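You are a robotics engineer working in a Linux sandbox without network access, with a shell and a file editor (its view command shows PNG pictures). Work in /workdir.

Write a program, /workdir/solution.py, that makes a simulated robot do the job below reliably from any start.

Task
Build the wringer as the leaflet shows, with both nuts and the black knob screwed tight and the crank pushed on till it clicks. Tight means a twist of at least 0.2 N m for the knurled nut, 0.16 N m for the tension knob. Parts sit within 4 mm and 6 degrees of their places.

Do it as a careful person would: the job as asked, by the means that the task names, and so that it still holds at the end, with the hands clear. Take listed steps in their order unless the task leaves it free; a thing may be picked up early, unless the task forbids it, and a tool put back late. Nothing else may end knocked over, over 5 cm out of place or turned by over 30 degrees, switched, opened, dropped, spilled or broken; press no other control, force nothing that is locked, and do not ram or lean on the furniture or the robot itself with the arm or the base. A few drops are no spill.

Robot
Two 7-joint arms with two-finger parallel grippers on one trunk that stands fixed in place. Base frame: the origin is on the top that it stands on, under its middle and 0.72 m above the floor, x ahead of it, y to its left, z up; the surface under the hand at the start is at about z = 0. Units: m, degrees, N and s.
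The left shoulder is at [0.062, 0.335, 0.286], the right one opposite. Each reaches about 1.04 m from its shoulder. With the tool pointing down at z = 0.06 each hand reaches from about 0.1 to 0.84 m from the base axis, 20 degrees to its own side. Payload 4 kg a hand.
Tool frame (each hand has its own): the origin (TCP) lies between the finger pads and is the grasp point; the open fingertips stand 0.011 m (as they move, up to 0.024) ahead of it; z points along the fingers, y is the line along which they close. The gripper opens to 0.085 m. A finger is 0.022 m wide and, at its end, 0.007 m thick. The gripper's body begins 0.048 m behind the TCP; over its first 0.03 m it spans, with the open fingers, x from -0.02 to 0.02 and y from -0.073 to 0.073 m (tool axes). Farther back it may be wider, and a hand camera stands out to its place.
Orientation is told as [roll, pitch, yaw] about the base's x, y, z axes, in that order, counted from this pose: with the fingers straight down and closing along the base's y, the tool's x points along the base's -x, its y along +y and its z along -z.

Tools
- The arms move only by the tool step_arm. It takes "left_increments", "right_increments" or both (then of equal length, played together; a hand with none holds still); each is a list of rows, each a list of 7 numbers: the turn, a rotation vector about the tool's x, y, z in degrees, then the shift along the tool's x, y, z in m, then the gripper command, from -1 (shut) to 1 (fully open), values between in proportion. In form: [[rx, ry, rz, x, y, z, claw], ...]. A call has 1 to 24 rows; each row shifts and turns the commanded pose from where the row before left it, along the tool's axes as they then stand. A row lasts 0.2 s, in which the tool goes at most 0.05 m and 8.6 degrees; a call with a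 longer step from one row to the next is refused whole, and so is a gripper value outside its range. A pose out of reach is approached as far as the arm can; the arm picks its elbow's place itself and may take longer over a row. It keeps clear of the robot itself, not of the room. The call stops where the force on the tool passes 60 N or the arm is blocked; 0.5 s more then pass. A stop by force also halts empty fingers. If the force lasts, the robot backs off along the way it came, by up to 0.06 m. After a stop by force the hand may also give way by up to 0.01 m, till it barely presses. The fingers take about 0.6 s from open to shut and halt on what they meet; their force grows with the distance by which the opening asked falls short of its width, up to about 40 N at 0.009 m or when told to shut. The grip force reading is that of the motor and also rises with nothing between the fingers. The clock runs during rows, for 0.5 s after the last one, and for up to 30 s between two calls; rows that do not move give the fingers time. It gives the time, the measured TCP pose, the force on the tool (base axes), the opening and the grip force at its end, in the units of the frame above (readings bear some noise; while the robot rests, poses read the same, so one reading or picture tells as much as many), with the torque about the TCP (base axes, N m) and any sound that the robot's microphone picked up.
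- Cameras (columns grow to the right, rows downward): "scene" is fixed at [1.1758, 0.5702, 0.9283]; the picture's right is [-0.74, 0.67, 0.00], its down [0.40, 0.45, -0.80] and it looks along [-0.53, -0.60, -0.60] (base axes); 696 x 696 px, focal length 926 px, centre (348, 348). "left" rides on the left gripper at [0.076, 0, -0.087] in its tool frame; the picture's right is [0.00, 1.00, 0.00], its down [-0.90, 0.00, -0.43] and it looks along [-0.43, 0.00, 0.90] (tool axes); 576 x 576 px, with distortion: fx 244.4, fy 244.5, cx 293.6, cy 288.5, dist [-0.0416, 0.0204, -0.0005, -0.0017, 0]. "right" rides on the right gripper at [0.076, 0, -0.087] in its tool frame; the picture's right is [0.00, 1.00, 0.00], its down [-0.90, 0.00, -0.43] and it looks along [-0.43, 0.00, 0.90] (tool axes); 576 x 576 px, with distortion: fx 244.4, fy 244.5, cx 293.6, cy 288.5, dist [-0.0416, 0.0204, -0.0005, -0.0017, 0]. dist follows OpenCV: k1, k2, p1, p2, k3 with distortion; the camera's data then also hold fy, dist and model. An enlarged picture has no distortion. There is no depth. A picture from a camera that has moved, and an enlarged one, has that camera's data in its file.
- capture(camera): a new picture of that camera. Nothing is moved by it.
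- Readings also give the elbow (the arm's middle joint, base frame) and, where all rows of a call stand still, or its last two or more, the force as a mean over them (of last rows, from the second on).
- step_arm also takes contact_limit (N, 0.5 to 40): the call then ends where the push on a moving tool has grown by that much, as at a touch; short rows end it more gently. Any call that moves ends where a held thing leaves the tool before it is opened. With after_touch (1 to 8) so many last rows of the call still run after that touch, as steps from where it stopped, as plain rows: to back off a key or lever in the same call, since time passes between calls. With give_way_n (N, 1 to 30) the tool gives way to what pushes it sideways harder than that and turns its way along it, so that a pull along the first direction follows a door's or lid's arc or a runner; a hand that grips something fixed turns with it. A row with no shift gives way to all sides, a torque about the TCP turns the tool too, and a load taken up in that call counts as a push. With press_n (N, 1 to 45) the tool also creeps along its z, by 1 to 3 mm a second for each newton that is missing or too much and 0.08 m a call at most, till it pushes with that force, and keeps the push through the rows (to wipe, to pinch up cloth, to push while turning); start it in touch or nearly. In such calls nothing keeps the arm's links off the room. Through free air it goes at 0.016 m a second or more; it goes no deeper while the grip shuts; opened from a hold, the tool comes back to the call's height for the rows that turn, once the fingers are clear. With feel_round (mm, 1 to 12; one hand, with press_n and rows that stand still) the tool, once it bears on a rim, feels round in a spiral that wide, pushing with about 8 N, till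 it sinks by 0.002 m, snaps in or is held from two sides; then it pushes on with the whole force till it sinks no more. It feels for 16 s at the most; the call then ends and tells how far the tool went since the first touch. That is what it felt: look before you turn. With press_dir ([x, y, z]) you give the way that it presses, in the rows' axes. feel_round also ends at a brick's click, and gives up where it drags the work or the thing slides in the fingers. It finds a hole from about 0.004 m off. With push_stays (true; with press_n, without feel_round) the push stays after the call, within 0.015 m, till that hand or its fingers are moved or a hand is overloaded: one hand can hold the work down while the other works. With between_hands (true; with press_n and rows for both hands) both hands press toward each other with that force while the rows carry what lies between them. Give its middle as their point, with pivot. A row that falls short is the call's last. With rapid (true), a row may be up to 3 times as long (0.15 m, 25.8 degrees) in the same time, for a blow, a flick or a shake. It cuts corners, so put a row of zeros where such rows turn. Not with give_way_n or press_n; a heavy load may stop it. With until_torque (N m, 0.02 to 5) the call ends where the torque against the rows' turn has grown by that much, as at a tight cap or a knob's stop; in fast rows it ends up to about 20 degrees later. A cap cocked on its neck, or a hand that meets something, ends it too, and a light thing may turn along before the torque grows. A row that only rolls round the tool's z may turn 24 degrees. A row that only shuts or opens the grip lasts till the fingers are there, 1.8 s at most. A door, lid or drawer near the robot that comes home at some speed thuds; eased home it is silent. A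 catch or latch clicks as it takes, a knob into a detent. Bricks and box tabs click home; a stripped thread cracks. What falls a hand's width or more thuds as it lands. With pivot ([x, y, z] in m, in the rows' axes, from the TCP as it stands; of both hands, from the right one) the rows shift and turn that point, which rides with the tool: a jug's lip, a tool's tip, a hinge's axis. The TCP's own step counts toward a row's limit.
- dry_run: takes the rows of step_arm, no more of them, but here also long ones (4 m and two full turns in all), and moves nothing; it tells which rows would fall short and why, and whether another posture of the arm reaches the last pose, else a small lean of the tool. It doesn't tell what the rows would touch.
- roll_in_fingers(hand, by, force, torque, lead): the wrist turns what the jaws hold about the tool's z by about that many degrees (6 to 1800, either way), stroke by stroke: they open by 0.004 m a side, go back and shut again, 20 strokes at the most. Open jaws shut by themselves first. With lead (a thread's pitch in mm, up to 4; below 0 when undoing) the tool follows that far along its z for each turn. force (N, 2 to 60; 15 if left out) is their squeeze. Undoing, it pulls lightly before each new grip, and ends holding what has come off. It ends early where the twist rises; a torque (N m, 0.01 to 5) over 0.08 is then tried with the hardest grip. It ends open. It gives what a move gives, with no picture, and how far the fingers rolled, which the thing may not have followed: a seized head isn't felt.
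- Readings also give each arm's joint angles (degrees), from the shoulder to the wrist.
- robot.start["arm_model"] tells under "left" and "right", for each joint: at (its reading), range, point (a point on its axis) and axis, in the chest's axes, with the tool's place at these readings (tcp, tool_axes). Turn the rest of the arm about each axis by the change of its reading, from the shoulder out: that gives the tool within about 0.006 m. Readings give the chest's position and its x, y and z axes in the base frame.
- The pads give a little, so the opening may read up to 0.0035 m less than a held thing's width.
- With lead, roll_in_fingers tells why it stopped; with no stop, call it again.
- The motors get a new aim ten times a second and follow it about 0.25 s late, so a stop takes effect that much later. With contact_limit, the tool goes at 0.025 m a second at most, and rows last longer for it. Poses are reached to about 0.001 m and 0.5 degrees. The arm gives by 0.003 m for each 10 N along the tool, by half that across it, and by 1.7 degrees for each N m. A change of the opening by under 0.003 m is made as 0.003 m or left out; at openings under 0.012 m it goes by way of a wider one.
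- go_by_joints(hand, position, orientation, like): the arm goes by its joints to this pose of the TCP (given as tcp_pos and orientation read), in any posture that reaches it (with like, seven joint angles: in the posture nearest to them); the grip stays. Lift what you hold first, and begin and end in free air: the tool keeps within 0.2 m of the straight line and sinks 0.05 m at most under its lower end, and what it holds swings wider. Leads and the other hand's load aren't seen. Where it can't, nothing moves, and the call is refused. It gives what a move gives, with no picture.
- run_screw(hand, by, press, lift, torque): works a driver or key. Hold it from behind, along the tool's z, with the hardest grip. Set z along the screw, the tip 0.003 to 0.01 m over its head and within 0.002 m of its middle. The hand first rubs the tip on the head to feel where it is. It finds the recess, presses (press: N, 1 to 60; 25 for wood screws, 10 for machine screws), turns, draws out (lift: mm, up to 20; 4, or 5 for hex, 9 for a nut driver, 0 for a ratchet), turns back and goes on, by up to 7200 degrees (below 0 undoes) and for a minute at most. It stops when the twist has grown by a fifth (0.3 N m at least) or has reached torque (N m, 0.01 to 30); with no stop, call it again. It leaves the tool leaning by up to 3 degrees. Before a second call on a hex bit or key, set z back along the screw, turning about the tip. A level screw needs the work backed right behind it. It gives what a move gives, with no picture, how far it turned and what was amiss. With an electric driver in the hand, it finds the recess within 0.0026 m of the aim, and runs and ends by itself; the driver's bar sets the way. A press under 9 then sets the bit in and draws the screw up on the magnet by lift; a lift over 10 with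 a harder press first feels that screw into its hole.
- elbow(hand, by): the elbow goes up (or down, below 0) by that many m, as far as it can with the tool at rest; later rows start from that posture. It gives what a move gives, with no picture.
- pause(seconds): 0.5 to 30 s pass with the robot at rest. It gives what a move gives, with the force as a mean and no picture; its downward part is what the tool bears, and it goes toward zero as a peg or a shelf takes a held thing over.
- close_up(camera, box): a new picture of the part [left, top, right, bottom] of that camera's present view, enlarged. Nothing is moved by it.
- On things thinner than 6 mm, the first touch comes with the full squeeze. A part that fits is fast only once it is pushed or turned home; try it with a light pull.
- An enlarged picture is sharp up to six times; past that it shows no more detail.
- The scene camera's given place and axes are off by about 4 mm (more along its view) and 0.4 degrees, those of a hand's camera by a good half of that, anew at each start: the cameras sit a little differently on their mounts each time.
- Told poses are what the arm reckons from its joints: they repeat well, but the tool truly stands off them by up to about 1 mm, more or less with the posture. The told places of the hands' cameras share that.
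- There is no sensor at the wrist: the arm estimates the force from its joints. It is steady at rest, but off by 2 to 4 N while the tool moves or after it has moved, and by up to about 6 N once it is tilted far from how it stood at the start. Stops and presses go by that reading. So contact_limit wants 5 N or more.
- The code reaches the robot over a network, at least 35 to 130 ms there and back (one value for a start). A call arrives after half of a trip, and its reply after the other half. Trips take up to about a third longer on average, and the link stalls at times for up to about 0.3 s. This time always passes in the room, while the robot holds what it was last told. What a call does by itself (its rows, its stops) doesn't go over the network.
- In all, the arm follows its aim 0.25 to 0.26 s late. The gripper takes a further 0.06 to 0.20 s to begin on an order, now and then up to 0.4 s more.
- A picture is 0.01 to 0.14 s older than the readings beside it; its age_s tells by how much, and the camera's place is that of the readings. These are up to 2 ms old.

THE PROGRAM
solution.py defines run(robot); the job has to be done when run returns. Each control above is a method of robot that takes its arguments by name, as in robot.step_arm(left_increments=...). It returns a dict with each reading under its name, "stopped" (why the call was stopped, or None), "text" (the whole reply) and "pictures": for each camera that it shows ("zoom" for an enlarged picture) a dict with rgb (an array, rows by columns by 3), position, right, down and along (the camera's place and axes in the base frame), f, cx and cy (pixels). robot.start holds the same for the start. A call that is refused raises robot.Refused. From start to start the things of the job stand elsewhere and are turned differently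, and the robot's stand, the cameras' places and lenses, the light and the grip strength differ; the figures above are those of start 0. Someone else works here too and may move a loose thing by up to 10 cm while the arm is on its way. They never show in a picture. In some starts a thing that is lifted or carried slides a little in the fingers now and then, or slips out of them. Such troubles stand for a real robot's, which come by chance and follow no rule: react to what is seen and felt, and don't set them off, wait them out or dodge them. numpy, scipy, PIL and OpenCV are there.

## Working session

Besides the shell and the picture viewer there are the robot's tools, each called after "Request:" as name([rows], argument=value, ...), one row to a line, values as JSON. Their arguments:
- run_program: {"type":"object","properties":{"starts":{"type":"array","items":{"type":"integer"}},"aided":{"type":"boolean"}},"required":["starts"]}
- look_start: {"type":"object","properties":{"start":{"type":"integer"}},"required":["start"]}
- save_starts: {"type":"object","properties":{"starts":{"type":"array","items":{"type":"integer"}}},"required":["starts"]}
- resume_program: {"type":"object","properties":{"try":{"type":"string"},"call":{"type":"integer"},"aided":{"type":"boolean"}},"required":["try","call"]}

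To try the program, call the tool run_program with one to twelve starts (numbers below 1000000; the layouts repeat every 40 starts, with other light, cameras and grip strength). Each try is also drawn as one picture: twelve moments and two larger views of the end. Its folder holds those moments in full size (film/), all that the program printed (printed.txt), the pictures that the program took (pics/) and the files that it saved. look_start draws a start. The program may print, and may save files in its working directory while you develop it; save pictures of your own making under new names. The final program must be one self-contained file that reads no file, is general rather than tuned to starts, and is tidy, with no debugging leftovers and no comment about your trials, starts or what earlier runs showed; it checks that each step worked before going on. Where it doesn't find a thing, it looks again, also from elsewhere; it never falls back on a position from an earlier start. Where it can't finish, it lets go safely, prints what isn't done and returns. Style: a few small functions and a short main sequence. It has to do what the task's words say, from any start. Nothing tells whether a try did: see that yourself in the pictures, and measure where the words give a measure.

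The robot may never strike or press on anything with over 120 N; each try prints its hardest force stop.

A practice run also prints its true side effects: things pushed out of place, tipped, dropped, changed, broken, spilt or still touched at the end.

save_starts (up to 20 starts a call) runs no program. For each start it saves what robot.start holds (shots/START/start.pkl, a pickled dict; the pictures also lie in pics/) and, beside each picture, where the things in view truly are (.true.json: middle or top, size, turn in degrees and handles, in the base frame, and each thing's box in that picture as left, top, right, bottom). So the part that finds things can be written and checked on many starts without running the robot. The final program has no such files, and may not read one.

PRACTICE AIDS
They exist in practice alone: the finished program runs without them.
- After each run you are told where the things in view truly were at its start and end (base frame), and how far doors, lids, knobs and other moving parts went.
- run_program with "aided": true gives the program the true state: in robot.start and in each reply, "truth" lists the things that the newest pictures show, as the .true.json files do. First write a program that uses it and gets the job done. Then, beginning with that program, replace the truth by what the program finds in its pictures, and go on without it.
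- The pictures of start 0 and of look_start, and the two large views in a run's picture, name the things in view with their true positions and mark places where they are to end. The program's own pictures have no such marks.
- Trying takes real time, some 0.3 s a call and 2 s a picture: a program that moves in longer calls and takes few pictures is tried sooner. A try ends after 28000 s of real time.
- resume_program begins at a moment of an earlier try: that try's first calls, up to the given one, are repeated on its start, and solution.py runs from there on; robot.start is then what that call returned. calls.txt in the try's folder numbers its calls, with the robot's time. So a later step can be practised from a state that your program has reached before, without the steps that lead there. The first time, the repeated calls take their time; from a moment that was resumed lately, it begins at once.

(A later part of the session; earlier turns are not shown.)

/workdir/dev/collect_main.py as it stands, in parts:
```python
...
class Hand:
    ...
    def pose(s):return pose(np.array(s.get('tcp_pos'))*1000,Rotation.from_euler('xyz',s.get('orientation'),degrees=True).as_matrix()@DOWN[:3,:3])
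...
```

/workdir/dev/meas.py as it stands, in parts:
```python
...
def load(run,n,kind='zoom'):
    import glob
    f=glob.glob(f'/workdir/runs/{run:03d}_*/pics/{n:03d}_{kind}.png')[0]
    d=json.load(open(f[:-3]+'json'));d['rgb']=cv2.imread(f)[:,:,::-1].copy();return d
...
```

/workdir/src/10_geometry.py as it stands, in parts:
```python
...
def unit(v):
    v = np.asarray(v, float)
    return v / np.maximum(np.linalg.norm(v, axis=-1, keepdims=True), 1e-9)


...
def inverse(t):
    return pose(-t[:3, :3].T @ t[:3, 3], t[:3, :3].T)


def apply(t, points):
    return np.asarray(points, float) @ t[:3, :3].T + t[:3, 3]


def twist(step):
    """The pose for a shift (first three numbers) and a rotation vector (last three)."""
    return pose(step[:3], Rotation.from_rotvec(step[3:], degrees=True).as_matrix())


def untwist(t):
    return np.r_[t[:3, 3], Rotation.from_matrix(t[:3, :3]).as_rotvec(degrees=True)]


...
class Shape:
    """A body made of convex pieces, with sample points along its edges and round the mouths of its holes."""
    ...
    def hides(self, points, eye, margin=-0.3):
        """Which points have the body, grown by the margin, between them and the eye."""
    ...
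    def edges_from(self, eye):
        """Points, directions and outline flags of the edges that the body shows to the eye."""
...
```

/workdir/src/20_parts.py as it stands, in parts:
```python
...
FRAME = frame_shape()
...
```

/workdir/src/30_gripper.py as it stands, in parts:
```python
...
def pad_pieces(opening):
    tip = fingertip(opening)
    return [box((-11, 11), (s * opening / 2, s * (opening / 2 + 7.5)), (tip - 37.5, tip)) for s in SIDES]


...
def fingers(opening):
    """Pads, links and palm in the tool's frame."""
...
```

Request:
run_program(starts=[0,3,4,12,13,19,25,26,29,30,34,35], aided=true)

```text
start 0: the program ran to its end; ended at 26 s after 33 calls; force stops 0; side effects: none; picture: runs/015_start0/film.png
truly, at the start (base frame, m): drip pan middle [0.379, 0.106, 0.02], turned -2.0 degrees; drive roller middle [0.491, -0.321, 0.03], turned 180.0 degrees; pressure roller middle [0.564, -0.33, 0.03], turned 180.0 degrees; bearing fork middle [0.4, -0.115, 0.039], turned 90.0 degrees; pressure block middle [0.48, -0.12, 0.032], turned 90.0 degrees; rubber buffer middle [0.578, -0.148, 0.017], turned 39.0 degrees; bearing fork middle [0.341, -0.119, 0.039], turned -105.0 degrees; pressure block middle [0.353, -0.065, 0.032], turned 17.0 degrees; rubber buffer middle [0.542, -0.078, 0.017], turned -110.0 degrees; pressure bar middle [0.435, -0.545, 0.021], turned 180.0 degrees; bridge plate middle [0.468, -0.776, 0.015], turned -177.0 degrees; feed board middle [0.435, -0.623, 0.021], turned 180.0 degrees; knurled nut middle [0.541, 0.113, 0.013], turned -2.0 degrees; knurled nut middle [0.607, -0.069, 0.009], turned 33.0 degrees; tension knob middle [0.53, 0.032, 0.027], turned 97.0 degrees; crank middle [0.311, -0.044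, 0.049], turned -180.0 degrees
truly, at the end (base frame, m): drip pan middle [0.379, 0.106, 0.02], turned -2.0 degrees; drive roller middle [0.491, -0.321, 0.03], turned 180.0 degrees; pressure roller middle [0.564, -0.33, 0.03], turned 180.0 degrees; bearing fork middle [0.4, -0.115, 0.039], turned 90.0 degrees; pressure block middle [0.48, -0.12, 0.032], turned 90.0 degrees; rubber buffer middle [0.578, -0.148, 0.017], turned 39.0 degrees; bearing fork middle [0.341, -0.119, 0.039], turned -105.0 degrees; pressure block middle [0.353, -0.065, 0.032], turned 17.0 degrees; rubber buffer middle [0.542, -0.078, 0.017], turned -110.0 degrees; pressure bar middle [0.435, -0.545, 0.021], turned 180.0 degrees; bridge plate middle [0.468, -0.776, 0.015], turned -177.0 degrees; feed board middle [0.435, -0.623, 0.021], turned 180.0 degrees; knurled nut middle [0.541, 0.113, 0.013], turned -2.0 degrees; knurled nut middle [0.607, -0.069, 0.009], turned 33.0 degrees; tension knob middle [0.53, 0.032, 0.027], turned 97.0 degrees; crank middle [0.311, -0.044, 0.049], turned -180.0 degrees

start 3: the program ran to its end; ended at 25 s after 33 calls; force stops 0; side effects: none; picture: runs/015_start3/film.png
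truly, at the start (base frame, m): drip pan middle [0.385, 0.055, 0.021], turned 180.0 degrees; drive roller middle [0.491, -0.321, 0.03], turned 180.0 degrees; pressure roller middle [0.564, -0.33, 0.03], turned 180.0 degrees; bearing fork middle [0.4, -0.115, 0.039], turned 90.0 degrees; pressure block middle [0.48, -0.12, 0.032], turned 90.0 degrees; rubber buffer middle [0.537, -0.116, 0.017], turned 111.0 degrees; bearing fork middle [0.332, -0.128, 0.039], turned 89.0 degrees; pressure block middle [0.594, -0.073, 0.032], turned 38.0 degrees; rubber buffer middle [0.58, -0.162, 0.017], turned 170.0 degrees; pressure bar middle [0.435, -0.545, 0.021], turned 180.0 degrees; bridge plate middle [0.41, -0.742, 0.024], turned 171.0 degrees; feed board middle [0.435, -0.623, 0.021], turned 180.0 degrees; knurled nut middle [0.609, -0.002, 0.013], turned -87.0 degrees; knurled nut middle [0.537, 0.023, 0.017], turned -79.0 degrees; tension knob middle [0.448, -0.01, 0.026], turned 144.0 degrees; crank middle [0.311, -0.044, 0.049], turned -180.0 degrees
truly, at the end (base frame, m): drip pan middle [0.385, 0.055, 0.021], turned 180.0 degrees; drive roller middle [0.491, -0.321, 0.03], turned 180.0 degrees; pressure roller middle [0.564, -0.33, 0.03], turned 180.0 degrees; bearing fork middle [0.4, -0.115, 0.039], turned 90.0 degrees; pressure block middle [0.48, -0.12, 0.032], turned 90.0 degrees; rubber buffer middle [0.537, -0.116, 0.017], turned 111.0 degrees; bearing fork middle [0.332, -0.128, 0.039], turned 89.0 degrees; pressure block middle [0.594, -0.073, 0.032], turned 38.0 degrees; rubber buffer middle [0.58, -0.162, 0.017], turned 170.0 degrees; pressure bar middle [0.435, -0.545, 0.021], turned 180.0 degrees; bridge plate middle [0.41, -0.742, 0.024],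 turned 171.0 degrees; feed board middle [0.435, -0.623, 0.021], turned 180.0 degrees; knurled nut middle [0.609, -0.002, 0.013], turned -87.0 degrees; knurled nut middle [0.537, 0.023, 0.017], turned -79.0 degrees; tension knob middle [0.448, -0.01, 0.026], turned 144.0 degrees; crank middle [0.311, -0.044, 0.049], turned -180.0 degrees

start 4: the program ran to its end; ended at 27 s after 33 calls; force stops 0; side effects: none; picture: runs/015_start4/film.png
truly, at the start (base frame, m): drip pan middle [0.385, 0.055, 0.021], turned 180.0 degrees; drive roller middle [0.491, -0.321, 0.03], turned 180.0 degrees; pressure roller middle [0.564, -0.33, 0.03], turned 180.0 degrees; bearing fork middle [0.348, -0.133, 0.039], turned -25.0 degrees; pressure block middle [0.402, -0.125, 0.032], turned -72.0 degrees; rubber buffer middle [0.555, -0.14, 0.017], turned 63.0 degrees; bearing fork middle [0.41, -0.064, 0.039], turned -104.0 degrees; pressure block middle [0.511, -0.067, 0.032], turned 163.0 degrees; rubber buffer middle [0.606, -0.112, 0.012], turned 89.0 degrees; pressure bar middle [0.435, -0.545, 0.021], turned 180.0 degrees; bridge plate middle [0.435, -0.715, 0.024], turned 180.0 degrees; feed board middle [0.435, -0.623, 0.021], turned 180.0 degrees; knurled nut middle [0.605, -0.052, 0.009], turned 144.0 degrees; knurled nut middle [0.558, 0.013, 0.017], turned -158.0 degrees; tension knob middle [0.593, 0.149, 0.012], turned 113.0 degrees; crank middle [0.311, -0.044, 0.049], turned -180.0 degrees
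truly, at the end (base frame, m): drip pan middle [0.385, 0.055, 0.021], turned 180.0 degrees; drive roller middle [0.491, -0.321, 0.03], turned 180.0 degrees; pressure roller middle [0.564, -0.33, 0.03], turned 180.0 degrees; bearing fork middle [0.348, -0.133, 0.039], turned -25.0 degrees; pressure block middle [0.402, -0.125, 0.032], turned -72.0 degrees; rubber buffer middle [0.555, -0.14, 0.017], turned 63.0 degrees; bearing fork middle [0.41, -0.064, 0.039], turned -104.0 degrees; pressure block middle [0.511, -0.067, 0.032], turned 163.0 degrees; rubber buffer middle [0.606, -0.112, 0.012], turned 89.0 degrees; pressure bar middle [0.435, -0.545, 0.021], turned 180.0 degrees; bridge plate middle [0.435, -0.715, 0.024], turned 180.0 degrees; feed board middle [0.435, -0.623, 0.021], turned 180.0 degrees; knurled nut middle [0.605, -0.052, 0.009], turned 144.0 degrees; knurled nut middle [0.558, 0.013, 0.017], turned -158.0 degrees; tension knob middle [0.593, 0.149, 0.012], turned 113.0 degrees; crank middle [0.311, -0.044, 0.049], turned -180.0 degrees

start 12: the program ran to its end; ended at 28 s after 33 calls; force stops 0; side effects: none; picture: runs/015_start12/film.png
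truly, at the start (base frame, m): drip pan middle [0.435, 0.005, 0.021], turned 180.0 degrees; drive roller middle [0.541, -0.371, 0.03], turned 180.0 degrees; pressure roller middle [0.614, -0.38, 0.03], turned 180.0 degrees; bearing fork middle [0.627, -0.13, 0.039], turned -57.0 degrees; pressure block middle [0.517, -0.157, 0.032], turned -75.0 degrees; rubber buffer middle [0.436, -0.136, 0.017], turned 95.0 degrees; bearing fork middle [0.382, -0.178, 0.039], turned 151.0 degrees; pressure block middle [0.53, -0.115, 0.032], turned 90.0 degrees; rubber buffer middle [0.662, -0.186, 0.01], turned -91.0 degrees; pressure bar middle [0.485, -0.595, 0.021], turned 180.0 degrees; bridge plate middle [0.478, -0.821, 0.019], turned -164.0 degrees; feed board middle [0.485, -0.673, 0.021], turned 180.0 degrees; knurled nut middle [0.575, 0.06, 0.009], turned -76.0 degrees; knurled nut middle [0.653, -0.008, 0.012], turned -47.0 degrees; tension knob middle [0.553, -0.055, 0.036], turned 90.0 degrees; crank middle [0.361, -0.094, 0.049], turned -180.0 degrees
truly, at the end (base frame, m): drip pan middle [0.435, 0.005, 0.021], turned 180.0 degrees; drive roller middle [0.541, -0.371, 0.03], turned 180.0 degrees; pressure roller middle [0.614, -0.38, 0.03], turned 180.0 degrees; bearing fork middle [0.627, -0.13, 0.039], turned -57.0 degrees; pressure block middle [0.517, -0.157, 0.032], turned -75.0 degrees; rubber buffer middle [0.436, -0.136, 0.017], turned 95.0 degrees; bearing fork middle [0.382, -0.178, 0.039], turned 151.0 degrees; pressure block middle [0.53, -0.115, 0.032], turned 90.0 degrees; rubber buffer middle [0.662, -0.186, 0.01], turned -91.0 degrees; pressure bar middle [0.485, -0.595, 0.021], turned 180.0 degrees; bridge plate middle [0.478, -0.821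, 0.019], turned -164.0 degrees; feed board middle [0.485, -0.673, 0.021], turned 180.0 degrees; knurled nut middle [0.575, 0.06, 0.009], turned -76.0 degrees; knurled nut middle [0.653, -0.008, 0.012], turned -47.0 degrees; tension knob middle [0.553, -0.055, 0.036], turned 90.0 degrees; crank middle [0.361, -0.094, 0.049], turned -180.0 degrees

start 13: the program ran to its end; ended at 30 s after 33 calls; force stops 0; side effects: none; picture: runs/015_start13/film.png
truly, at the start (base frame, m): drip pan middle [0.471, 0.157, 0.02], turned -76.0 degrees; drive roller middle [0.541, -0.271, 0.03], turned 180.0 degrees; pressure roller middle [0.614, -0.28, 0.03], turned 180.0 degrees; bearing fork middle [0.356, -0.073, 0.039], turned -125.0 degrees; pressure block middle [0.566, -0.083, 0.032], turned 172.0 degrees; rubber buffer middle [0.446, -0.102, 0.017], turned -82.0 degrees; bearing fork middle [0.439, -0.037, 0.039], turned -167.0 degrees; pressure block middle [0.639, -0.1, 0.032], turned 52.0 degrees; rubber buffer middle [0.497, -0.094, 0.017], turned 155.0 degrees; pressure bar middle [0.485, -0.495, 0.021], turned 180.0 degrees; bridge plate middle [0.476, -0.709, 0.02], turned -19.0 degrees; feed board middle [0.485, -0.573, 0.021], turned 180.0 degrees; knurled nut middle [0.642, 0.161, 0.009], turned 139.0 degrees; knurled nut middle [0.572, 0.159, 0.009], turned 114.0 degrees; tension knob middle [0.589, 0.089, 0.027], turned 178.0 degrees; crank middle [0.361, 0.006, 0.049], turned -180.0 degrees
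truly, at the end (base frame, m): drip pan middle [0.471, 0.157, 0.02], turned -76.0 degrees; drive roller middle [0.541, -0.271, 0.03], turned 180.0 degrees; pressure roller middle [0.614, -0.28, 0.03], turned 180.0 degrees; bearing fork middle [0.356, -0.073, 0.039], turned -125.0 degrees; pressure block middle [0.566, -0.083, 0.032], turned 172.0 degrees; rubber buffer middle [0.446, -0.102, 0.017], turned -82.0 degrees; bearing fork middle [0.439, -0.037, 0.039], turned -167.0 degrees; pressure block middle [0.639, -0.1, 0.032], turned 52.0 degrees; rubber buffer middle [0.497, -0.094, 0.017], turned 155.0 degrees; pressure bar middle [0.485, -0.495, 0.021], turned 180.0 degrees; bridge plate middle [0.476, -0.709, 0.02], turned -19.0 degrees; feed board middle [0.485, -0.573, 0.021], turned 180.0 degrees; knurled nut middle [0.642, 0.161, 0.009], turned 139.0 degrees; knurled nut middle [0.572, 0.159, 0.009], turned 114.0 degrees; tension knob middle [0.589, 0.089, 0.027], turned 178.0 degrees; crank middle [0.361, 0.006, 0.049], turned -180.0 degrees

start 19: the program ran to its end; ended at 27 s after 33 calls; force stops 0; side effects: none; picture: runs/015_start19/film.png
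truly, at the start (base frame, m): drip pan middle [0.344, 0.113, 0.018], turned 178.0 degrees; drive roller middle [0.491, -0.321, 0.03], turned 180.0 degrees; pressure roller middle [0.564, -0.33, 0.03], turned 180.0 degrees; bearing fork middle [0.368, -0.078, 0.039], turned 170.0 degrees; pressure block middle [0.435, -0.092, 0.032], turned 178.0 degrees; rubber buffer middle [0.393, -0.139, 0.017], turned 95.0 degrees; bearing fork middle [0.325, -0.138, 0.039], turned 130.0 degrees; pressure block middle [0.634, -0.138, 0.011], turned -169.0 degrees; rubber buffer middle [0.535, -0.065, 0.017], turned 45.0 degrees; pressure bar middle [0.435, -0.545, 0.021], turned 180.0 degrees; bridge plate middle [0.439, -0.751, 0.022], turned 7.0 degrees; feed board middle [0.435, -0.623, 0.021], turned 180.0 degrees; knurled nut middle [0.572, 0.096, 0.017], turned -36.0 degrees; knurled nut middle [0.581, -0.033, 0.017], turned 38.0 degrees; tension knob middle [0.409, 0.03, 0.026], turned -79.0 degrees; crank middle [0.311, -0.044, 0.049], turned -180.0 degrees
truly, at the end (base frame, m): drip pan middle [0.344, 0.113, 0.018], turned 178.0 degrees; drive roller middle [0.491, -0.321, 0.03], turned 180.0 degrees; pressure roller middle [0.564, -0.33, 0.03], turned 180.0 degrees; bearing fork middle [0.368, -0.078, 0.039], turned 170.0 degrees; pressure block middle [0.435, -0.092, 0.032], turned 178.0 degrees; rubber buffer middle [0.393, -0.139, 0.017], turned 95.0 degrees; bearing fork middle [0.325, -0.138, 0.039], turned 130.0 degrees; pressure block middle [0.634, -0.138, 0.011], turned -169.0 degrees; rubber buffer middle [0.535, -0.065, 0.017], turned 45.0 degrees; pressure bar middle [0.435, -0.545, 0.021], turned 180.0 degrees; bridge plate middle [0.439, -0.751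, 0.022], turned 7.0 degrees; feed board middle [0.435, -0.623, 0.021], turned 180.0 degrees; knurled nut middle [0.572, 0.096, 0.017], turned -36.0 degrees; knurled nut middle [0.581, -0.033, 0.017], turned 38.0 degrees; tension knob middle [0.409, 0.03, 0.026], turned -79.0 degrees; crank middle [0.311, -0.044, 0.049], turned -180.0 degrees

start 25: the program ran to its end; ended at 27 s after 33 calls; force stops 0; side effects: none; picture: runs/015_start25/film.png
truly, at the start (base frame, m): drip pan middle [0.435, 0.105, 0.021], turned 180.0 degrees; drive roller middle [0.541, -0.271, 0.03], turned 180.0 degrees; pressure roller middle [0.614, -0.28, 0.03], turned 180.0 degrees; bearing fork middle [0.45, -0.065, 0.039], turned 90.0 degrees; pressure block middle [0.56, -0.087, 0.032], turned -70.0 degrees; rubber buffer middle [0.663, -0.066, 0.011], turned -84.0 degrees; bearing fork middle [0.365, -0.096, 0.039], turned -109.0 degrees; pressure block middle [0.507, -0.014, 0.032], turned -83.0 degrees; rubber buffer middle [0.402, -0.027, 0.017], turned 42.0 degrees; pressure bar middle [0.485, -0.495, 0.021], turned 180.0 degrees; bridge plate middle [0.485, -0.665, 0.024], turned 180.0 degrees; feed board middle [0.485, -0.573, 0.021], turned 180.0 degrees; knurled nut middle [0.511, 0.161, 0.009], turned 178.0 degrees; knurled nut middle [0.636, 0.143, 0.017], turned 1.0 degrees; tension knob middle [0.586, 0.011, 0.027], turned 80.0 degrees; crank middle [0.361, 0.006, 0.049], turned -180.0 degrees
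truly, at the end (base frame, m): drip pan middle [0.435, 0.105, 0.021], turned 180.0 degrees; drive roller middle [0.541, -0.271, 0.03], turned 180.0 degrees; pressure roller middle [0.614, -0.28, 0.03], turned 180.0 degrees; bearing fork middle [0.45, -0.065, 0.039], turned 90.0 degrees; pressure block middle [0.56, -0.087, 0.032], turned -70.0 degrees; rubber buffer middle [0.663, -0.066, 0.011], turned -84.0 degrees; bearing fork middle [0.365, -0.096, 0.039], turned -109.0 degrees; pressure block middle [0.507, -0.014, 0.032], turned -83.0 degrees; rubber buffer middle [0.402, -0.027, 0.017], turned 42.0 degrees; pressure bar middle [0.485, -0.495, 0.021], turned 180.0 degrees; bridge plate middle [0.485, -0.665, 0.024], turned 180.0 degrees; feed board middle [0.485, -0.573, 0.021], turned 180.0 degrees; knurled nut middle [0.511, 0.161, 0.009], turned 178.0 degrees; knurled nut middle [0.636, 0.143, 0.017], turned 1.0 degrees; tension knob middle [0.586, 0.011, 0.027], turned 80.0 degrees; crank middle [0.361, 0.006, 0.049], turned -180.0 degrees

start 26: the program ran to its end; ended at 26 s after 33 calls; force stops 0; side effects: none; picture: runs/015_start26/film.png
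truly, at the start (base frame, m): drip pan middle [0.247, 0.056, 0.02], turned -5.0 degrees; drive roller middle [0.441, -0.371, 0.03], turned 180.0 degrees; pressure roller middle [0.514, -0.38, 0.03], turned 180.0 degrees; bearing fork middle [0.499, -0.096, 0.039], turned -7.0 degrees; pressure block middle [0.444, -0.134, 0.032], turned 178.0 degrees; rubber buffer middle [0.563, -0.138, 0.01], turned -91.0 degrees; bearing fork middle [0.323, -0.119, 0.039], turned 58.0 degrees; pressure block middle [0.388, -0.105, 0.032], turned -63.0 degrees; rubber buffer middle [0.537, -0.195, 0.017], turned 148.0 degrees; pressure bar middle [0.385, -0.595, 0.021], turned 180.0 degrees; bridge plate middle [0.385, -0.765, 0.024], turned 180.0 degrees; feed board middle [0.385, -0.673, 0.021], turned 180.0 degrees; knurled nut middle [0.326, -0.053, 0.017], turned 91.0 degrees; knurled nut middle [0.538, -0.069, 0.017], turned -180.0 degrees; tension knob middle [0.401, 0.009, 0.026], turned 45.0 degrees; crank middle [0.261, -0.094, 0.049], turned -180.0 degrees
truly, at the end (base frame, m): drip pan middle [0.247, 0.056, 0.02], turned -5.0 degrees; drive roller middle [0.441, -0.371, 0.03], turned 180.0 degrees; pressure roller middle [0.514, -0.38, 0.03], turned 180.0 degrees; bearing fork middle [0.499, -0.096, 0.039], turned -7.0 degrees; pressure block middle [0.444, -0.134, 0.032], turned 178.0 degrees; rubber buffer middle [0.563, -0.138, 0.01], turned -91.0 degrees; bearing fork middle [0.323, -0.119, 0.039], turned 58.0 degrees; pressure block middle [0.388, -0.105, 0.032], turned -63.0 degrees; rubber buffer middle [0.537, -0.195, 0.017], turned 148.0 degrees; pressure bar middle [0.385, -0.595, 0.021], turned 180.0 degrees; bridge plate middle [0.385, -0.765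, 0.024], turned 180.0 degrees; feed board middle [0.385, -0.673, 0.021], turned 180.0 degrees; knurled nut middle [0.326, -0.053, 0.017], turned 91.0 degrees; knurled nut middle [0.538, -0.069, 0.017], turned -180.0 degrees; tension knob middle [0.401, 0.009, 0.026], turned 45.0 degrees; crank middle [0.261, -0.094, 0.049], turned -180.0 degrees

start 29: the program ran to its end; ended at 27 s after 33 calls; force stops 0; side effects: none; picture: runs/015_start29/film.png
truly, at the start (base frame, m): drip pan middle [0.316, 0.113, 0.02], turned 79.0 degrees; drive roller middle [0.391, -0.321, 0.03], turned 180.0 degrees; pressure roller middle [0.464, -0.33, 0.03], turned 180.0 degrees; bearing fork middle [0.297, -0.134, 0.039], turned -114.0 degrees; pressure block middle [0.533, -0.138, 0.011], turned -27.0 degrees; rubber buffer middle [0.303, -0.078, 0.017], turned -95.0 degrees; bearing fork middle [0.386, -0.117, 0.039], turned -83.0 degrees; pressure block middle [0.38, -0.065, 0.032], turned 90.0 degrees; rubber buffer middle [0.466, -0.051, 0.017], turned -79.0 degrees; pressure bar middle [0.335, -0.545, 0.021], turned 180.0 degrees; bridge plate middle [0.335, -0.715, 0.024], turned 180.0 degrees; feed board middle [0.335, -0.623, 0.021], turned 180.0 degrees; knurled nut middle [0.438, 0.032, 0.017], turned 53.0 degrees; knurled nut middle [0.438, 0.097, 0.017], turned -14.0 degrees; tension knob middle [0.515, 0.099, 0.018], turned -60.0 degrees; crank middle [0.211, -0.044, 0.049], turned -180.0 degrees
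truly, at the end (base frame, m): drip pan middle [0.316, 0.113, 0.02], turned 79.0 degrees; drive roller middle [0.391, -0.321, 0.03], turned 180.0 degrees; pressure roller middle [0.464, -0.33, 0.03], turned 180.0 degrees; bearing fork middle [0.297, -0.134, 0.039], turned -114.0 degrees; pressure block middle [0.533, -0.138, 0.011], turned -27.0 degrees; rubber buffer middle [0.303, -0.078, 0.017], turned -95.0 degrees; bearing fork middle [0.386, -0.117, 0.039], turned -83.0 degrees; pressure block middle [0.38, -0.065, 0.032], turned 90.0 degrees; rubber buffer middle [0.466, -0.051, 0.017], turned -79.0 degrees; pressure bar middle [0.335, -0.545, 0.021], turned 180.0 degrees; bridge plate middle [0.335, -0.715, 0.024], turned 180.0 degrees; feed board middle [0.335, -0.623, 0.021], turned 180.0 degrees; knurled nut middle [0.438, 0.032, 0.017], turned 53.0 degrees; knurled nut middle [0.438, 0.097, 0.017], turned -14.0 degrees; tension knob middle [0.515, 0.099, 0.018], turned -60.0 degrees; crank middle [0.211, -0.044, 0.049], turned -180.0 degrees

start 30: the program ran to its end; ended at 26 s after 33 calls; force stops 0; side effects: none; picture: runs/015_start30/film.png
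truly, at the start (base frame, m): drip pan middle [0.388, 0.136, 0.021], turned -166.0 degrees; drive roller middle [0.541, -0.271, 0.03], turned 180.0 degrees; pressure roller middle [0.614, -0.28, 0.03], turned 180.0 degrees; bearing fork middle [0.45, -0.065, 0.039], turned 90.0 degrees; pressure block middle [0.53, -0.07, 0.032], turned 90.0 degrees; rubber buffer middle [0.666, -0.05, 0.011], turned 81.0 degrees; bearing fork middle [0.461, -0.005, 0.039], turned -126.0 degrees; pressure block middle [0.594, -0.042, 0.032], turned -117.0 degrees; rubber buffer middle [0.38, -0.102, 0.017], turned 141.0 degrees; pressure bar middle [0.485, -0.495, 0.021], turned 180.0 degrees; bridge plate middle [0.466, -0.673, 0.024], turned -9.0 degrees; feed board middle [0.485, -0.573, 0.021], turned 180.0 degrees; knurled nut middle [0.443, 0.052, 0.017], turned 160.0 degrees; knurled nut middle [0.537, 0.071, 0.017], turned -106.0 degrees; tension knob middle [0.656, 0.03, 0.018], turned -163.0 degrees; crank middle [0.361, 0.006, 0.049], turned -180.0 degrees
truly, at the end (base frame, m): drip pan middle [0.388, 0.136, 0.021], turned -166.0 degrees; drive roller middle [0.541, -0.271, 0.03], turned 180.0 degrees; pressure roller middle [0.614, -0.28, 0.03], turned 180.0 degrees; bearing fork middle [0.45, -0.065, 0.039], turned 90.0 degrees; pressure block middle [0.53, -0.07, 0.032], turned 90.0 degrees; rubber buffer middle [0.666, -0.05, 0.011], turned 81.0 degrees; bearing fork middle [0.461, -0.005, 0.039], turned -126.0 degrees; pressure block middle [0.594, -0.042, 0.032], turned -117.0 degrees; rubber buffer middle [0.38, -0.102, 0.017], turned 141.0 degrees; pressure bar middle [0.485, -0.495, 0.021], turned 180.0 degrees; bridge plate middle [0.466, -0.673,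 0.024], turned -9.0 degrees; feed board middle [0.485, -0.573, 0.021], turned 180.0 degrees; knurled nut middle [0.443, 0.052, 0.017], turned 160.0 degrees; knurled nut middle [0.537, 0.071, 0.017], turned -106.0 degrees; tension knob middle [0.656, 0.03, 0.018], turned -163.0 degrees; crank middle [0.361, 0.006, 0.049], turned -180.0 degrees

start 34: the program ran to its end; ended at 27 s after 33 calls; force stops 0; side effects: none; picture: runs/015_start34/film.png
truly, at the start (base frame, m): drip pan middle [0.24, 0.118, 0.021], turned 6.0 degrees; drive roller middle [0.441, -0.271, 0.03], turned 180.0 degrees; pressure roller middle [0.514, -0.28, 0.03], turned 180.0 degrees; bearing fork middle [0.389, -0.08, 0.039], turned 125.0 degrees; pressure block middle [0.587, -0.011, 0.011], turned 0.0 degrees; rubber buffer middle [0.51, -0.056, 0.017], turned 91.0 degrees; bearing fork middle [0.31, -0.004, 0.039], turned -55.0 degrees; pressure block middle [0.43, -0.015, 0.032], turned 90.0 degrees; rubber buffer middle [0.479, -0.016, 0.017], turned 12.0 degrees; pressure bar middle [0.385, -0.495, 0.021], turned 180.0 degrees; bridge plate middle [0.354, -0.719, 0.017], turned 2.0 degrees; feed board middle [0.385, -0.573, 0.021], turned 180.0 degrees; knurled nut middle [0.426, 0.09, 0.017], turned -37.0 degrees; knurled nut middle [0.555, 0.105, 0.011], turned 100.0 degrees; tension knob middle [0.499, 0.23, 0.018], turned -100.0 degrees; crank middle [0.261, 0.006, 0.049], turned -180.0 degrees
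truly, at the end (base frame, m): drip pan middle [0.24, 0.118, 0.021], turned 6.0 degrees; drive roller middle [0.441, -0.271, 0.03], turned 180.0 degrees; pressure roller middle [0.514, -0.28, 0.03], turned 180.0 degrees; bearing fork middle [0.389, -0.08, 0.039], turned 125.0 degrees; pressure block middle [0.587, -0.011, 0.011], turned 0.0 degrees; rubber buffer middle [0.51, -0.056, 0.017], turned 91.0 degrees; bearing fork middle [0.31, -0.004, 0.039], turned -55.0 degrees; pressure block middle [0.43, -0.015, 0.032], turned 90.0 degrees; rubber buffer middle [0.479, -0.016, 0.017], turned 12.0 degrees; pressure bar middle [0.385, -0.495, 0.021], turned 180.0 degrees; bridge plate middle [0.354, -0.719, 0.017], turned 2.0 degrees; feed board middle [0.385, -0.573, 0.021], turned 180.0 degrees; knurled nut middle [0.426, 0.09, 0.017], turned -37.0 degrees; knurled nut middle [0.555, 0.105, 0.011], turned 100.0 degrees; tension knob middle [0.499, 0.23, 0.018], turned -100.0 degrees; crank middle [0.261, 0.006, 0.049], turned -180.0 degrees

start 35: the program ran to its end; ended at 28 s after 33 calls; force stops 0; side effects: none; picture: runs/015_start35/film.png
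truly, at the start (base frame, m): drip pan middle [0.388, 0.21, 0.02], turned 147.0 degrees; drive roller middle [0.541, -0.221, 0.03], turned 180.0 degrees; pressure roller middle [0.614, -0.23, 0.03], turned 180.0 degrees; bearing fork middle [0.411, -0.011, 0.039], turned -23.0 degrees; pressure block middle [0.549, -0.025, 0.032], turned 36.0 degrees; rubber buffer middle [0.638, -0.019, 0.017], turned -147.0 degrees; bearing fork middle [0.45, 0.045, 0.039], turned 90.0 degrees; pressure block middle [0.53, 0.035, 0.032], turned 90.0 degrees; rubber buffer middle [0.596, 0.044, 0.017], turned -44.0 degrees; pressure bar middle [0.485, -0.445, 0.021], turned 180.0 degrees; bridge plate middle [0.485, -0.615, 0.024], turned 180.0 degrees; feed board middle [0.485, -0.523, 0.021], turned 180.0 degrees; knurled nut middle [0.62, 0.1, 0.017], turned 127.0 degrees; knurled nut middle [0.66, 0.179, 0.013], turned -87.0 degrees; tension knob middle [0.553, 0.095, 0.036], turned 90.0 degrees; crank middle [0.361, 0.056, 0.049], turned -180.0 degrees
truly, at the end (base frame, m): drip pan middle [0.388, 0.21, 0.02], turned 147.0 degrees; drive roller middle [0.541, -0.221, 0.03], turned 180.0 degrees; pressure roller middle [0.614, -0.23, 0.03], turned 180.0 degrees; bearing fork middle [0.411, -0.011, 0.039], turned -23.0 degrees; pressure block middle [0.549, -0.025, 0.032], turned 36.0 degrees; rubber buffer middle [0.638, -0.019, 0.017], turned -147.0 degrees; bearing fork middle [0.45, 0.045, 0.039], turned 90.0 degrees; pressure block middle [0.53, 0.035, 0.032], turned 90.0 degrees; rubber buffer middle [0.596, 0.044, 0.017], turned -44.0 degrees; pressure bar middle [0.485, -0.445, 0.021], turned 180.0 degrees; bridge plate middle [0.485, -0.615, 0.024], turned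 180.0 degrees; feed board middle [0.485, -0.523, 0.021], turned 180.0 degrees; knurled nut middle [0.62, 0.1, 0.017], turned 127.0 degrees; knurled nut middle [0.66, 0.179, 0.013], turned -87.0 degrees; tension knob middle [0.553, 0.095, 0.036], turned 90.0 degrees; crank middle [0.361, 0.056, 0.049], turned -180.0 degrees
```

```bash
cd /workdir; du -sh runs/015_start0; python3 -c "
import pickle
d=pickle.load(open('runs/015_start0/survey.pkl','rb'))
for t in d['views'][2]['tiles']:print(t)
"
```

```text
17M	runs/015_start0
{'position': array([ 0.4256, -0.3844,  0.4798]), 'right': array([-0.0076, -0.9866, -0.1631]), 'down': array([-0.9329, -0.0517,  0.3565]), 'along': array([-0.3601,  0.1549, -0.9199]), 'f': 784.8, 'cx': 558.0, 'cy': 897.2, 'age_s': 0.034}
{'position': array([ 0.4255, -0.3844,  0.4803]), 'right': array([-0.0074, -0.9865, -0.1635]), 'down': array([-0.9329, -0.0521,  0.3564]), 'along': array([-0.3601,  0.1551, -0.9199]), 'f': 783.7, 'cx': -14.4, 'cy': 896.3, 'age_s': 0.027}
{'position': array([ 0.4255, -0.3845,  0.4803]), 'right': array([-0.0073, -0.9865, -0.1635]), 'down': array([-0.9329, -0.0521,  0.3564]), 'along': array([-0.3601,  0.1551, -0.92  ]), 'f': 792.1, 'cx': 561.2, 'cy': 327.1, 'age_s': 0.043}
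{'position': array([ 0.4255, -0.3845,  0.4803]), 'right': array([-0.0073, -0.9865, -0.1635]), 'down': array([-0.9329, -0.0522,  0.3563]), 'along': array([-0.36 ,  0.155, -0.92 ]), 'f': 784.8, 'cx': -14.2, 'cy': 327.1, 'age_s': 0.036}
```

```bash
cd /workdir
cat > src/40_views.py <<'EOF'

# ---------------------------------------------------------------- pictures, and shapes fitted to their edges


def camera_pose(picture):
    axes = Rotation.from_matrix(np.c_[picture["right"], picture["down"], picture["along"]]).as_matrix()
    return pose(1000 * np.array(picture["position"]), axes)


class View:
    """Enlarged pictures from one spot, joined into one, with the camera that took them."""

    def __init__(self, tiles, correction, blockers=()):
        self.camera = camera_pose(tiles[-1]) @ correction
        self.eye, self.f, self.blockers = self.camera[:3, 3], tiles[-1]["f"], list(blockers)
        centres = np.array([(t["cx"] - 0.5, t["cy"] - 0.5) for t in tiles])
        scales = np.array([self.f / t["f"] for t in tiles])
        self.centre = centres[0] * scales[0]
        self.size = np.rint(self.centre - centres[-1] + tiles[-1]["rgb"].shape[1::-1]).astype(int)
        rgb = np.zeros((self.size[1], self.size[0], 3), np.uint8)
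        for border in (cv2.BORDER_REPLICATE, cv2.BORDER_TRANSPARENT):
            for tile, centre, scale in zip(tiles, centres, scales):
                placing = np.c_[scale * np.eye(2), self.centre - scale * centre]
                cv2.warpAffine(tile["rgb"], placing, self.size.tolist(), rgb, cv2.INTER_LINEAR, border)
        self.rgb = rgb
        lab = cv2.cvtColor(rgb.astype(np.float32) / 255, cv2.COLOR_RGB2Lab) * np.float32((1, 1.5, 1.5))
        self.lab = cv2.GaussianBlur(lab, (0, 0), 0.8)

    def project(self, points):
        local = (points - self.eye) @ self.camera[:3, :3]
        return local[..., :2] / np.maximum(local[..., 2:], 1) * self.f + self.centre

    def scale(self, points):
        """Pixels to the millimetre at these points."""
        return self.f / np.maximum((points - self.eye) @ self.camera[:3, 2], 1)

    def shows(self, points, others=()):
        pixels = self.project(points)
        shown = ((pixels > 4) & (pixels < self.size - 5)).all(1)
        for shape, at in [*self.blockers, *others]:
            shown[shown] = ~shape.hides(apply(inverse(at), points[shown]), apply(inverse(at), self.eye), 0.2)
        return shown

    def edges(self, shape, at, others=()):
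        """A shape's visible edge points, their outward normals in the picture, and which are outline."""
        points, tangents, outline = shape.edges_from(apply(inverse(at), self.eye))
        points, tangents = apply(at, points), tangents @ at[:3, :3].T
        along = self.project(points + tangents) - self.project(points)
        shown = self.shows(points, others) & (np.linalg.norm(along, axis=1) > 0.25 * self.scale(points))
        return points[shown], unit(along[shown, ::-1] * (-1, 1)), outline[shown]

    def nearest_edges(self, points, normals, reach):
        """How far along each normal the likeliest edge lies (mm), and how clear it is (0 to 1)."""
        scale = self.scale(points)[:, None]
        reach = np.maximum(reach * scale, 2)
        steps = np.arange(-int(reach.max()) - 2, int(reach.max()) + 3)
        line = self.project(points)[:, None] + steps[:, None] * normals[:, None]
        beside = normals[:, None, ::-1] * (2, -2)
        profile = sum(cv2.remap(self.lab, np.float32(line + k * beside), None, cv2.INTER_LINEAR, borderMode=cv2.BORDER_REPLICATE)
                      for k in (-1, 0, 1)) / 3
        slope = np.linalg.norm(profile[:, 2:] - profile[:, :-2], axis=2) / 2
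        before, here, after = slope[:, :-2], slope[:, 1:-1], slope[:, 2:]
        offset = steps[2:-2] + 0.5 * (before - after) / np.minimum(before - 2 * here + after, -1e-6)
        clarity = np.clip((here - 0.7) / 3, 0, 1) * ((here > before) & (here >= after) & (np.abs(offset) < reach))
        best = (np.arange(len(points)), (clarity * np.minimum(here, 8) ** 0.3 * np.exp(-1.5 * (offset / reach) ** 2)).argmax(1))
        return np.where(clarity[best] > 0, offset[best] / scale[:, 0], 0), clarity[best]

    def pulls(self, points, normals):
        """How far each edge moves along its normal for a shift of its point."""
        slant = ((self.project(points) - self.centre) * normals).sum(1) / self.f
        return np.c_[normals, -slant] @ self.camera[:3, :3].T


def refine(shape, start, views, spread, reach, others=(), axes=np.eye(3)):
    """Move a shape till its edges lie on those in the views; spread tells how far it may shift along and turn about the axes."""
    pivot = pose(apply(start, shape.middle), axes)
    stiffness = np.diag(1 / np.square(np.array(spread, float)))
    step, at = np.zeros(6), start
    for window in np.geomspace(reach, min(reach, 0.7), 2 + int(2.5 * np.log2(1 + reach))):
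        rows, offsets, weights = [], [], []
        for view in views:
            points, normals, _ = view.edges(shape, at, others)
            if len(points):
                offset, clarity = view.nearest_edges(points, normals, window)
                pull = view.pulls(points, normals) @ axes
                rows.append(np.c_[pull, np.radians(np.cross(apply(inverse(pivot), points) - step[:3], pull))])
                offsets.append(offset)
                weights.append(clarity * min(1, 60 / len(points)) / (0.15 + 0.4 / view.scale(points)) ** 2)
        if not rows:
            break
        rows, offsets, weights, change = np.vstack(rows), np.hstack(offsets), np.hstack(weights), np.zeros(6)
        for tolerance in (window, window / 2, window / 3):
            weighted = rows.T * weights / (1 + ((offsets - rows @ change) / tolerance) ** 2) ** 2
            change = np.linalg.solve(weighted @ rows + stiffness, weighted @ offsets - stiffness @ step)
        step = step + change
        at = pivot @ twist(step) @ inverse(pivot) @ start
    return at


def support(shape, at, views, others=()):
    """The share of a shape's visible edges that the views show where they should be."""
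    found, total = 0.0, 10.0
    for view in views:
        points, normals, outline = view.edges(shape, at, others)
        if len(points):
            offset, clarity = view.nearest_edges(points, normals, 1.2)
            weight = np.where(outline, 1, 0.5)
            found += weight @ (np.sqrt(clarity) * np.exp(-0.5 * (offset / (0.3 + 0.6 / view.scale(points))) ** 2))
            total += weight.sum()
    return found / total
EOF
cat > dev/data.py <<'EOF'
import glob,pickle,os,time,sys
for f in sorted(glob.glob('/workdir/src/*.py')):exec(compile(open(f).read(),f,'exec'))
np.set_printoptions(precision=2,suppress=True,linewidth=170)
RUNS={int(p.split('start')[1].split('/')[0]):os.path.dirname(p) for p in sorted(glob.glob('/workdir/runs/*/survey.pkl')) if '/014_' not in p}
def load(start):
    d=pickle.load(open(RUNS[start]+'/survey.pkl','rb'));files=sorted(glob.glob(RUNS[start]+'/pics/*_zoom.png'));i=0
    for v in d['views']:
        for t in v['tiles']:t['rgb']=cv2.imread(files[i])[...,::-1].copy();i+=1
    return d
def views_of(d,tag,corr=np.eye(4)):
    return [View(v['tiles'],corr,[(fingers(85),v['tool'])]) for v in d['views'] if v['tag']==tag]
def draw(view,items,label='',crop=None,size=None):
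    im=view.rgb[...,::-1].copy();k=1;o=np.zeros(2)
    if crop is not None:
        c=view.project(crop[0]);h=int(crop[1]*view.scale(crop[0]));o=np.round(c-h);k=size/(2*h)
        im=cv2.warpAffine(im,np.array([[k,0,(0.5-o[0])*k-0.5],[0,k,(0.5-o[1])*k-0.5]]),(size,size),flags=cv2.INTER_CUBIC)
    elif size:k=size/im.shape[1];im=cv2.resize(im,(size,size),interpolation=cv2.INTER_AREA);k=np.array([k,size/view.size[1]])
    for sh,T in items:
        P,n,ol=view.edges(sh,T,[x for x in items if x[1] is not T])
        for uv,oo in zip(view.project(P),ol):
            u,v=((uv-o+.5)*k).astype(int)
            cv2.circle(im,(int(u),int(v)),1,(0,200,0) if oo else (255,0,255),-1)
    cv2.putText(im,str(label),(4,14),0,0.45,(0,0,255),1)
    return im
def sheet(ims,out='/tmp/m.jpg',cols=4):
    ims=list(ims)
    while len(ims)%cols:ims.append(ims[0]*0)
    cv2.imwrite(out,np.vstack([np.hstack(ims[i:i+cols]) for i in range(0,len(ims),cols)]),[1,88])
EOF
cat > dev/t_cal.py <<'EOF'
exec(open('/workdir/dev/data.py').read())
ims=[]
for s in RUNS:
    d=load(s);out=f'{s:2d}'
    for tag in('right pads','left pads'):
        v=[v for v in d['views'] if v['tag']==tag][0];view=View(v['tiles'],np.eye(4))
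        tool=view.camera@inverse(v['mount']);P=Shape(pad_pieces(v['width']),spacing=1.5)
        t=time.time();at=refine(P,tool,[view],(3,3,3,.3,.3,.3),4,axes=tool[:3,:3])
        out+=f" {tag[0]} {untwist(inverse(tool)@at)[:3]} {support(P,at,[view]):.2f}"
        if tag[0]=='r':ims.append(draw(view,[(P,at)],s,size=576));corr=inverse(view.camera)@tool@inverse(at)@view.camera
    for c in(np.eye(4),corr):
        vs=views_of(d,'frame',c);t=time.time();F=refine(FRAME,d['F'],vs,(5,5,5,2,2,2),5)
        out+=f" F {untwist(inverse(d['F'])@F)} {support(FRAME,F,vs):.2f}"
    print(out,round(time.time()-t,2))
sheet(ims[:3]+[draw(v,[(FRAME,F)],size=576) for v in vs],cols=3)
EOF
python3 dev/t_cal.py
```

```text
 0 r [ 2.34 -1.08 -2.42] 0.51 l [-0.89  0.92 -0.96] 0.38 F [2.16 2.2  1.77 0.03 0.09 0.19] 0.71 F [-0.47  1.01 -0.14  0.09  0.14  0.11] 0.72 0.18
12 r [ 0.03 -1.87 -2.15] 0.56 l [-0.99  0.29  0.02] 0.58 F [-1.79  2.58  1.81  0.35  0.31 -0.13] 0.71 F [-2.02 -0.13 -0.25  0.04  0.36 -0.28] 0.74 0.18
13 r [-0.2  -0.01 -1.08] 0.58 l [0.72 0.17 2.1 ] 0.34 F [ 1.91  3.97  1.24  0.25 -0.22  0.22] 0.65 F [ 2.04  2.83  0.41  0.14 -0.15 -0.06] 0.65 0.18
19 r [-0.39  0.6   0.35] 0.56 l [-0.45  1.23 -2.09] 0.57 F [-0.03  0.04 -0.28  0.06 -0.12  0.19] 0.73 F [-0.4  -0.47  0.08 -0.11 -0.02 -0.  ] 0.74 0.18
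25 r [ 0.71 -1.24 -2.11] 0.56 l [-2.83 -0.01  0.21] 0.27 F [-0.56  3.98  2.8   0.51  0.07 -0.1 ] 0.71 F [-1.23  1.29  1.11  0.35  0.08 -0.22] 0.67 0.17
26 r [ 2.35 -1.08 -2.98] 0.57 l [ 0.07  0.55 -1.35] 0.56 F [2.08 2.45 2.77 0.46 0.14 0.09] 0.62 F [-0.35  1.05  0.14  0.05  0.11  0.03] 0.69 0.21
29 r [ 2.85 -0.02 -0.17] 0.45 l [-2.56  0.28  0.85] 0.26 F [-1.09  0.06  6.    0.39  0.41 -0.24] 0.57 F [-3.8   0.34  5.74  0.49  0.47 -0.18] 0.58 0.21
 3 r [ 0.08 -0.75  0.08] 0.52 l [-0.    0.36 -0.94] 0.29 F [-0.05  1.56  0.25  0.15  0.1  -0.14] 0.66 F [-0.52  0.83  0.26  0.14  0.14 -0.17] 0.66 0.19
30 r [-0.88  0.1   0.99] 0.38 l [-2.09  0.9  -0.93] 0.29 F [ 0.08 -0.82 -1.94  0.08 -0.12 -0.  ] 0.69 F [ 0.94 -0.07 -1.09  0.19 -0.15 -0.14] 0.71 0.18
34 r [-0.07 -2.86 -0.37] 0.36 l [0.81 1.15 2.57] 0.54 F [-2.03  3.87 -0.56  0.05  0.26  0.14] 0.72 F [-1.97 -0.01 -0.93 -0.16  0.26  0.13] 0.73 0.19
35 r [-0.59 -0.33  4.11] 0.34 l [-1.09  1.69  0.56] 0.34 F [-1.55  1.62 -4.85  0.45  0.03  0.09] 0.61 F [-1.2   1.45 -1.44  0.18 -0.05  0.07] 0.66 0.18
 4 r [ 0.86 -0.13  1.98] 0.43 l [-1.85  2.79  1.39] 0.53 F [-0.07 -1.11 -2.72 -0.47  0.2   0.01] 0.64 F [-1.44 -1.6  -1.27 -0.29  0.22 -0.14] 0.68 0.21
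```

View /tmp/m.jpg

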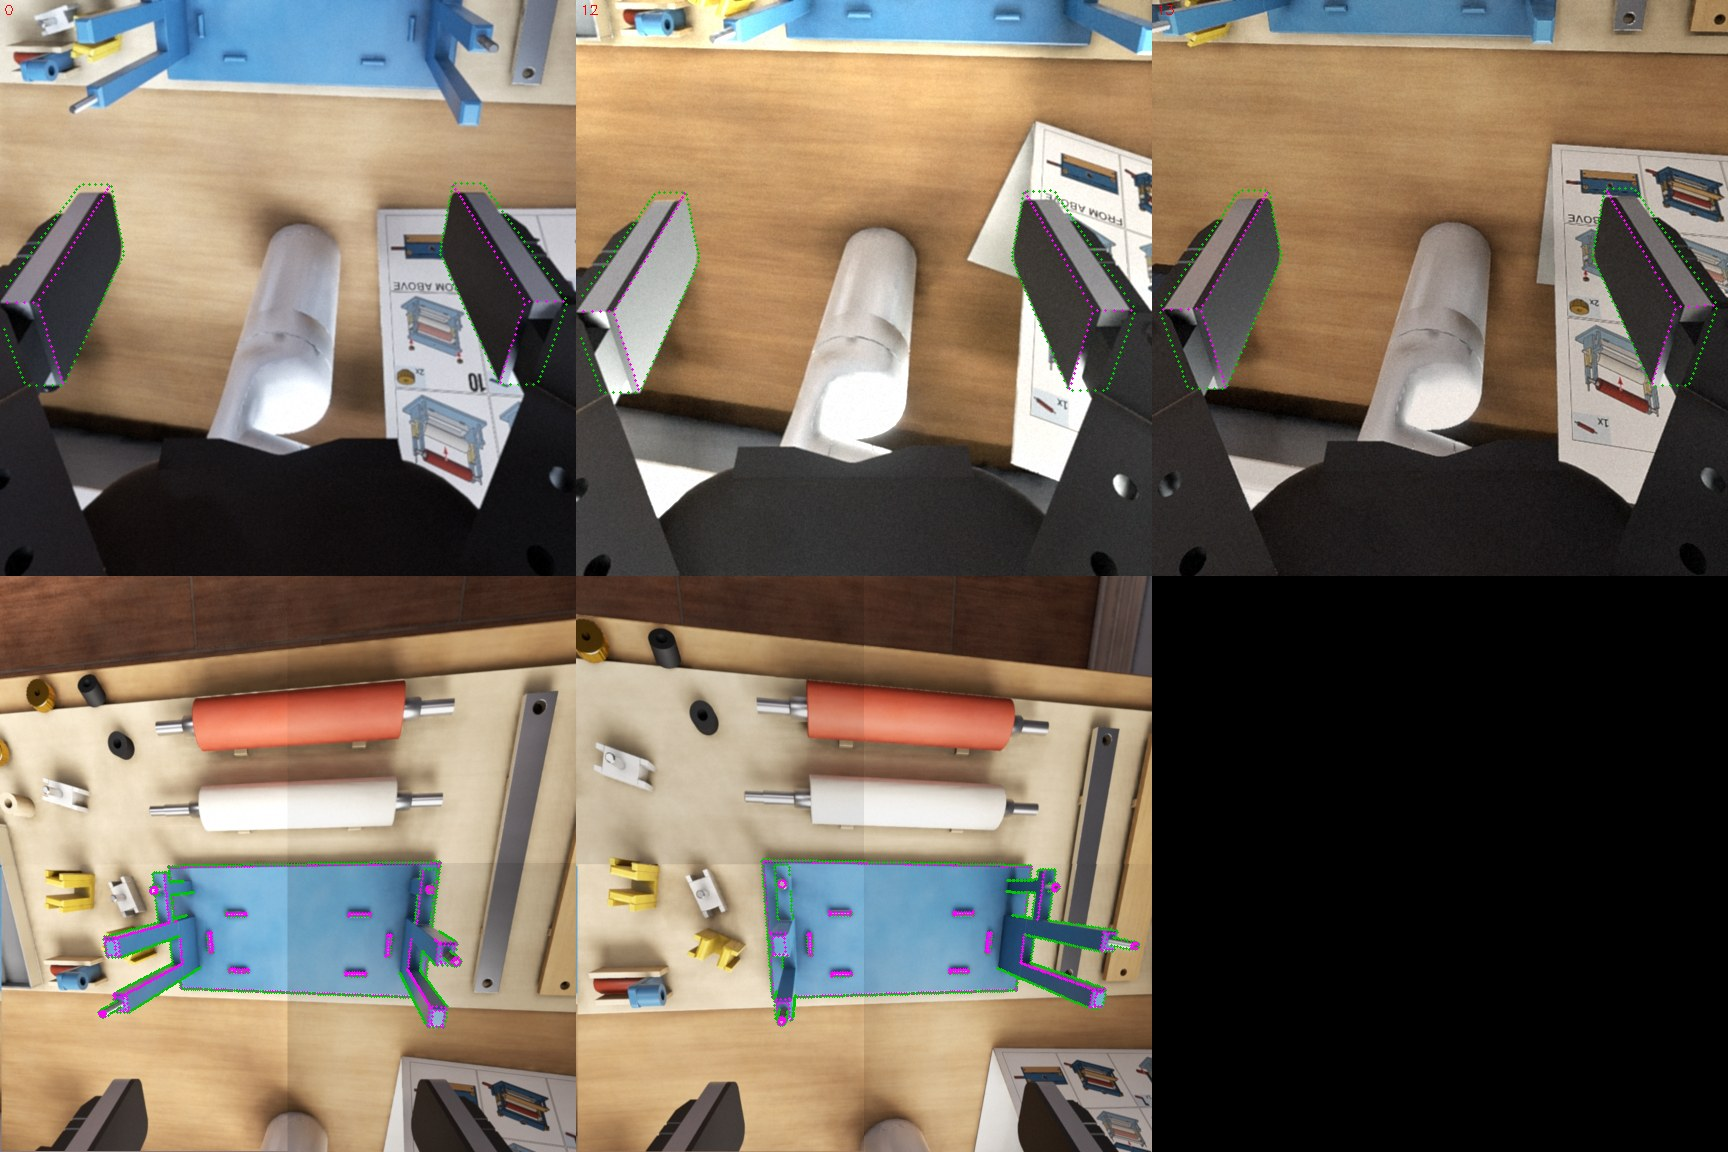

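```bash
cd /workdir; python3 - <<'EOF'
exec(open('/workdir/dev/data.py').read())
ims=[]
for s,tag in((0,'right pads'),(12,'right pads'),(35,'right pads'),(13,'left pads')):
    d=load(s);v=[v for v in d['views'] if v['tag']==tag][0];im=v['tiles'][0]['rgb'][...,::-1]
    print(v['width'])
    ims.append(cv2.resize(np.hstack([im[160:420,:150],im[160:420,-150:]]),None,fx=2.4,fy=2.4,interpolation=cv2.INTER_CUBIC))
sheet(ims,cols=2)
EOF
```

```text
85.1
85.1
85.1
85.3
```

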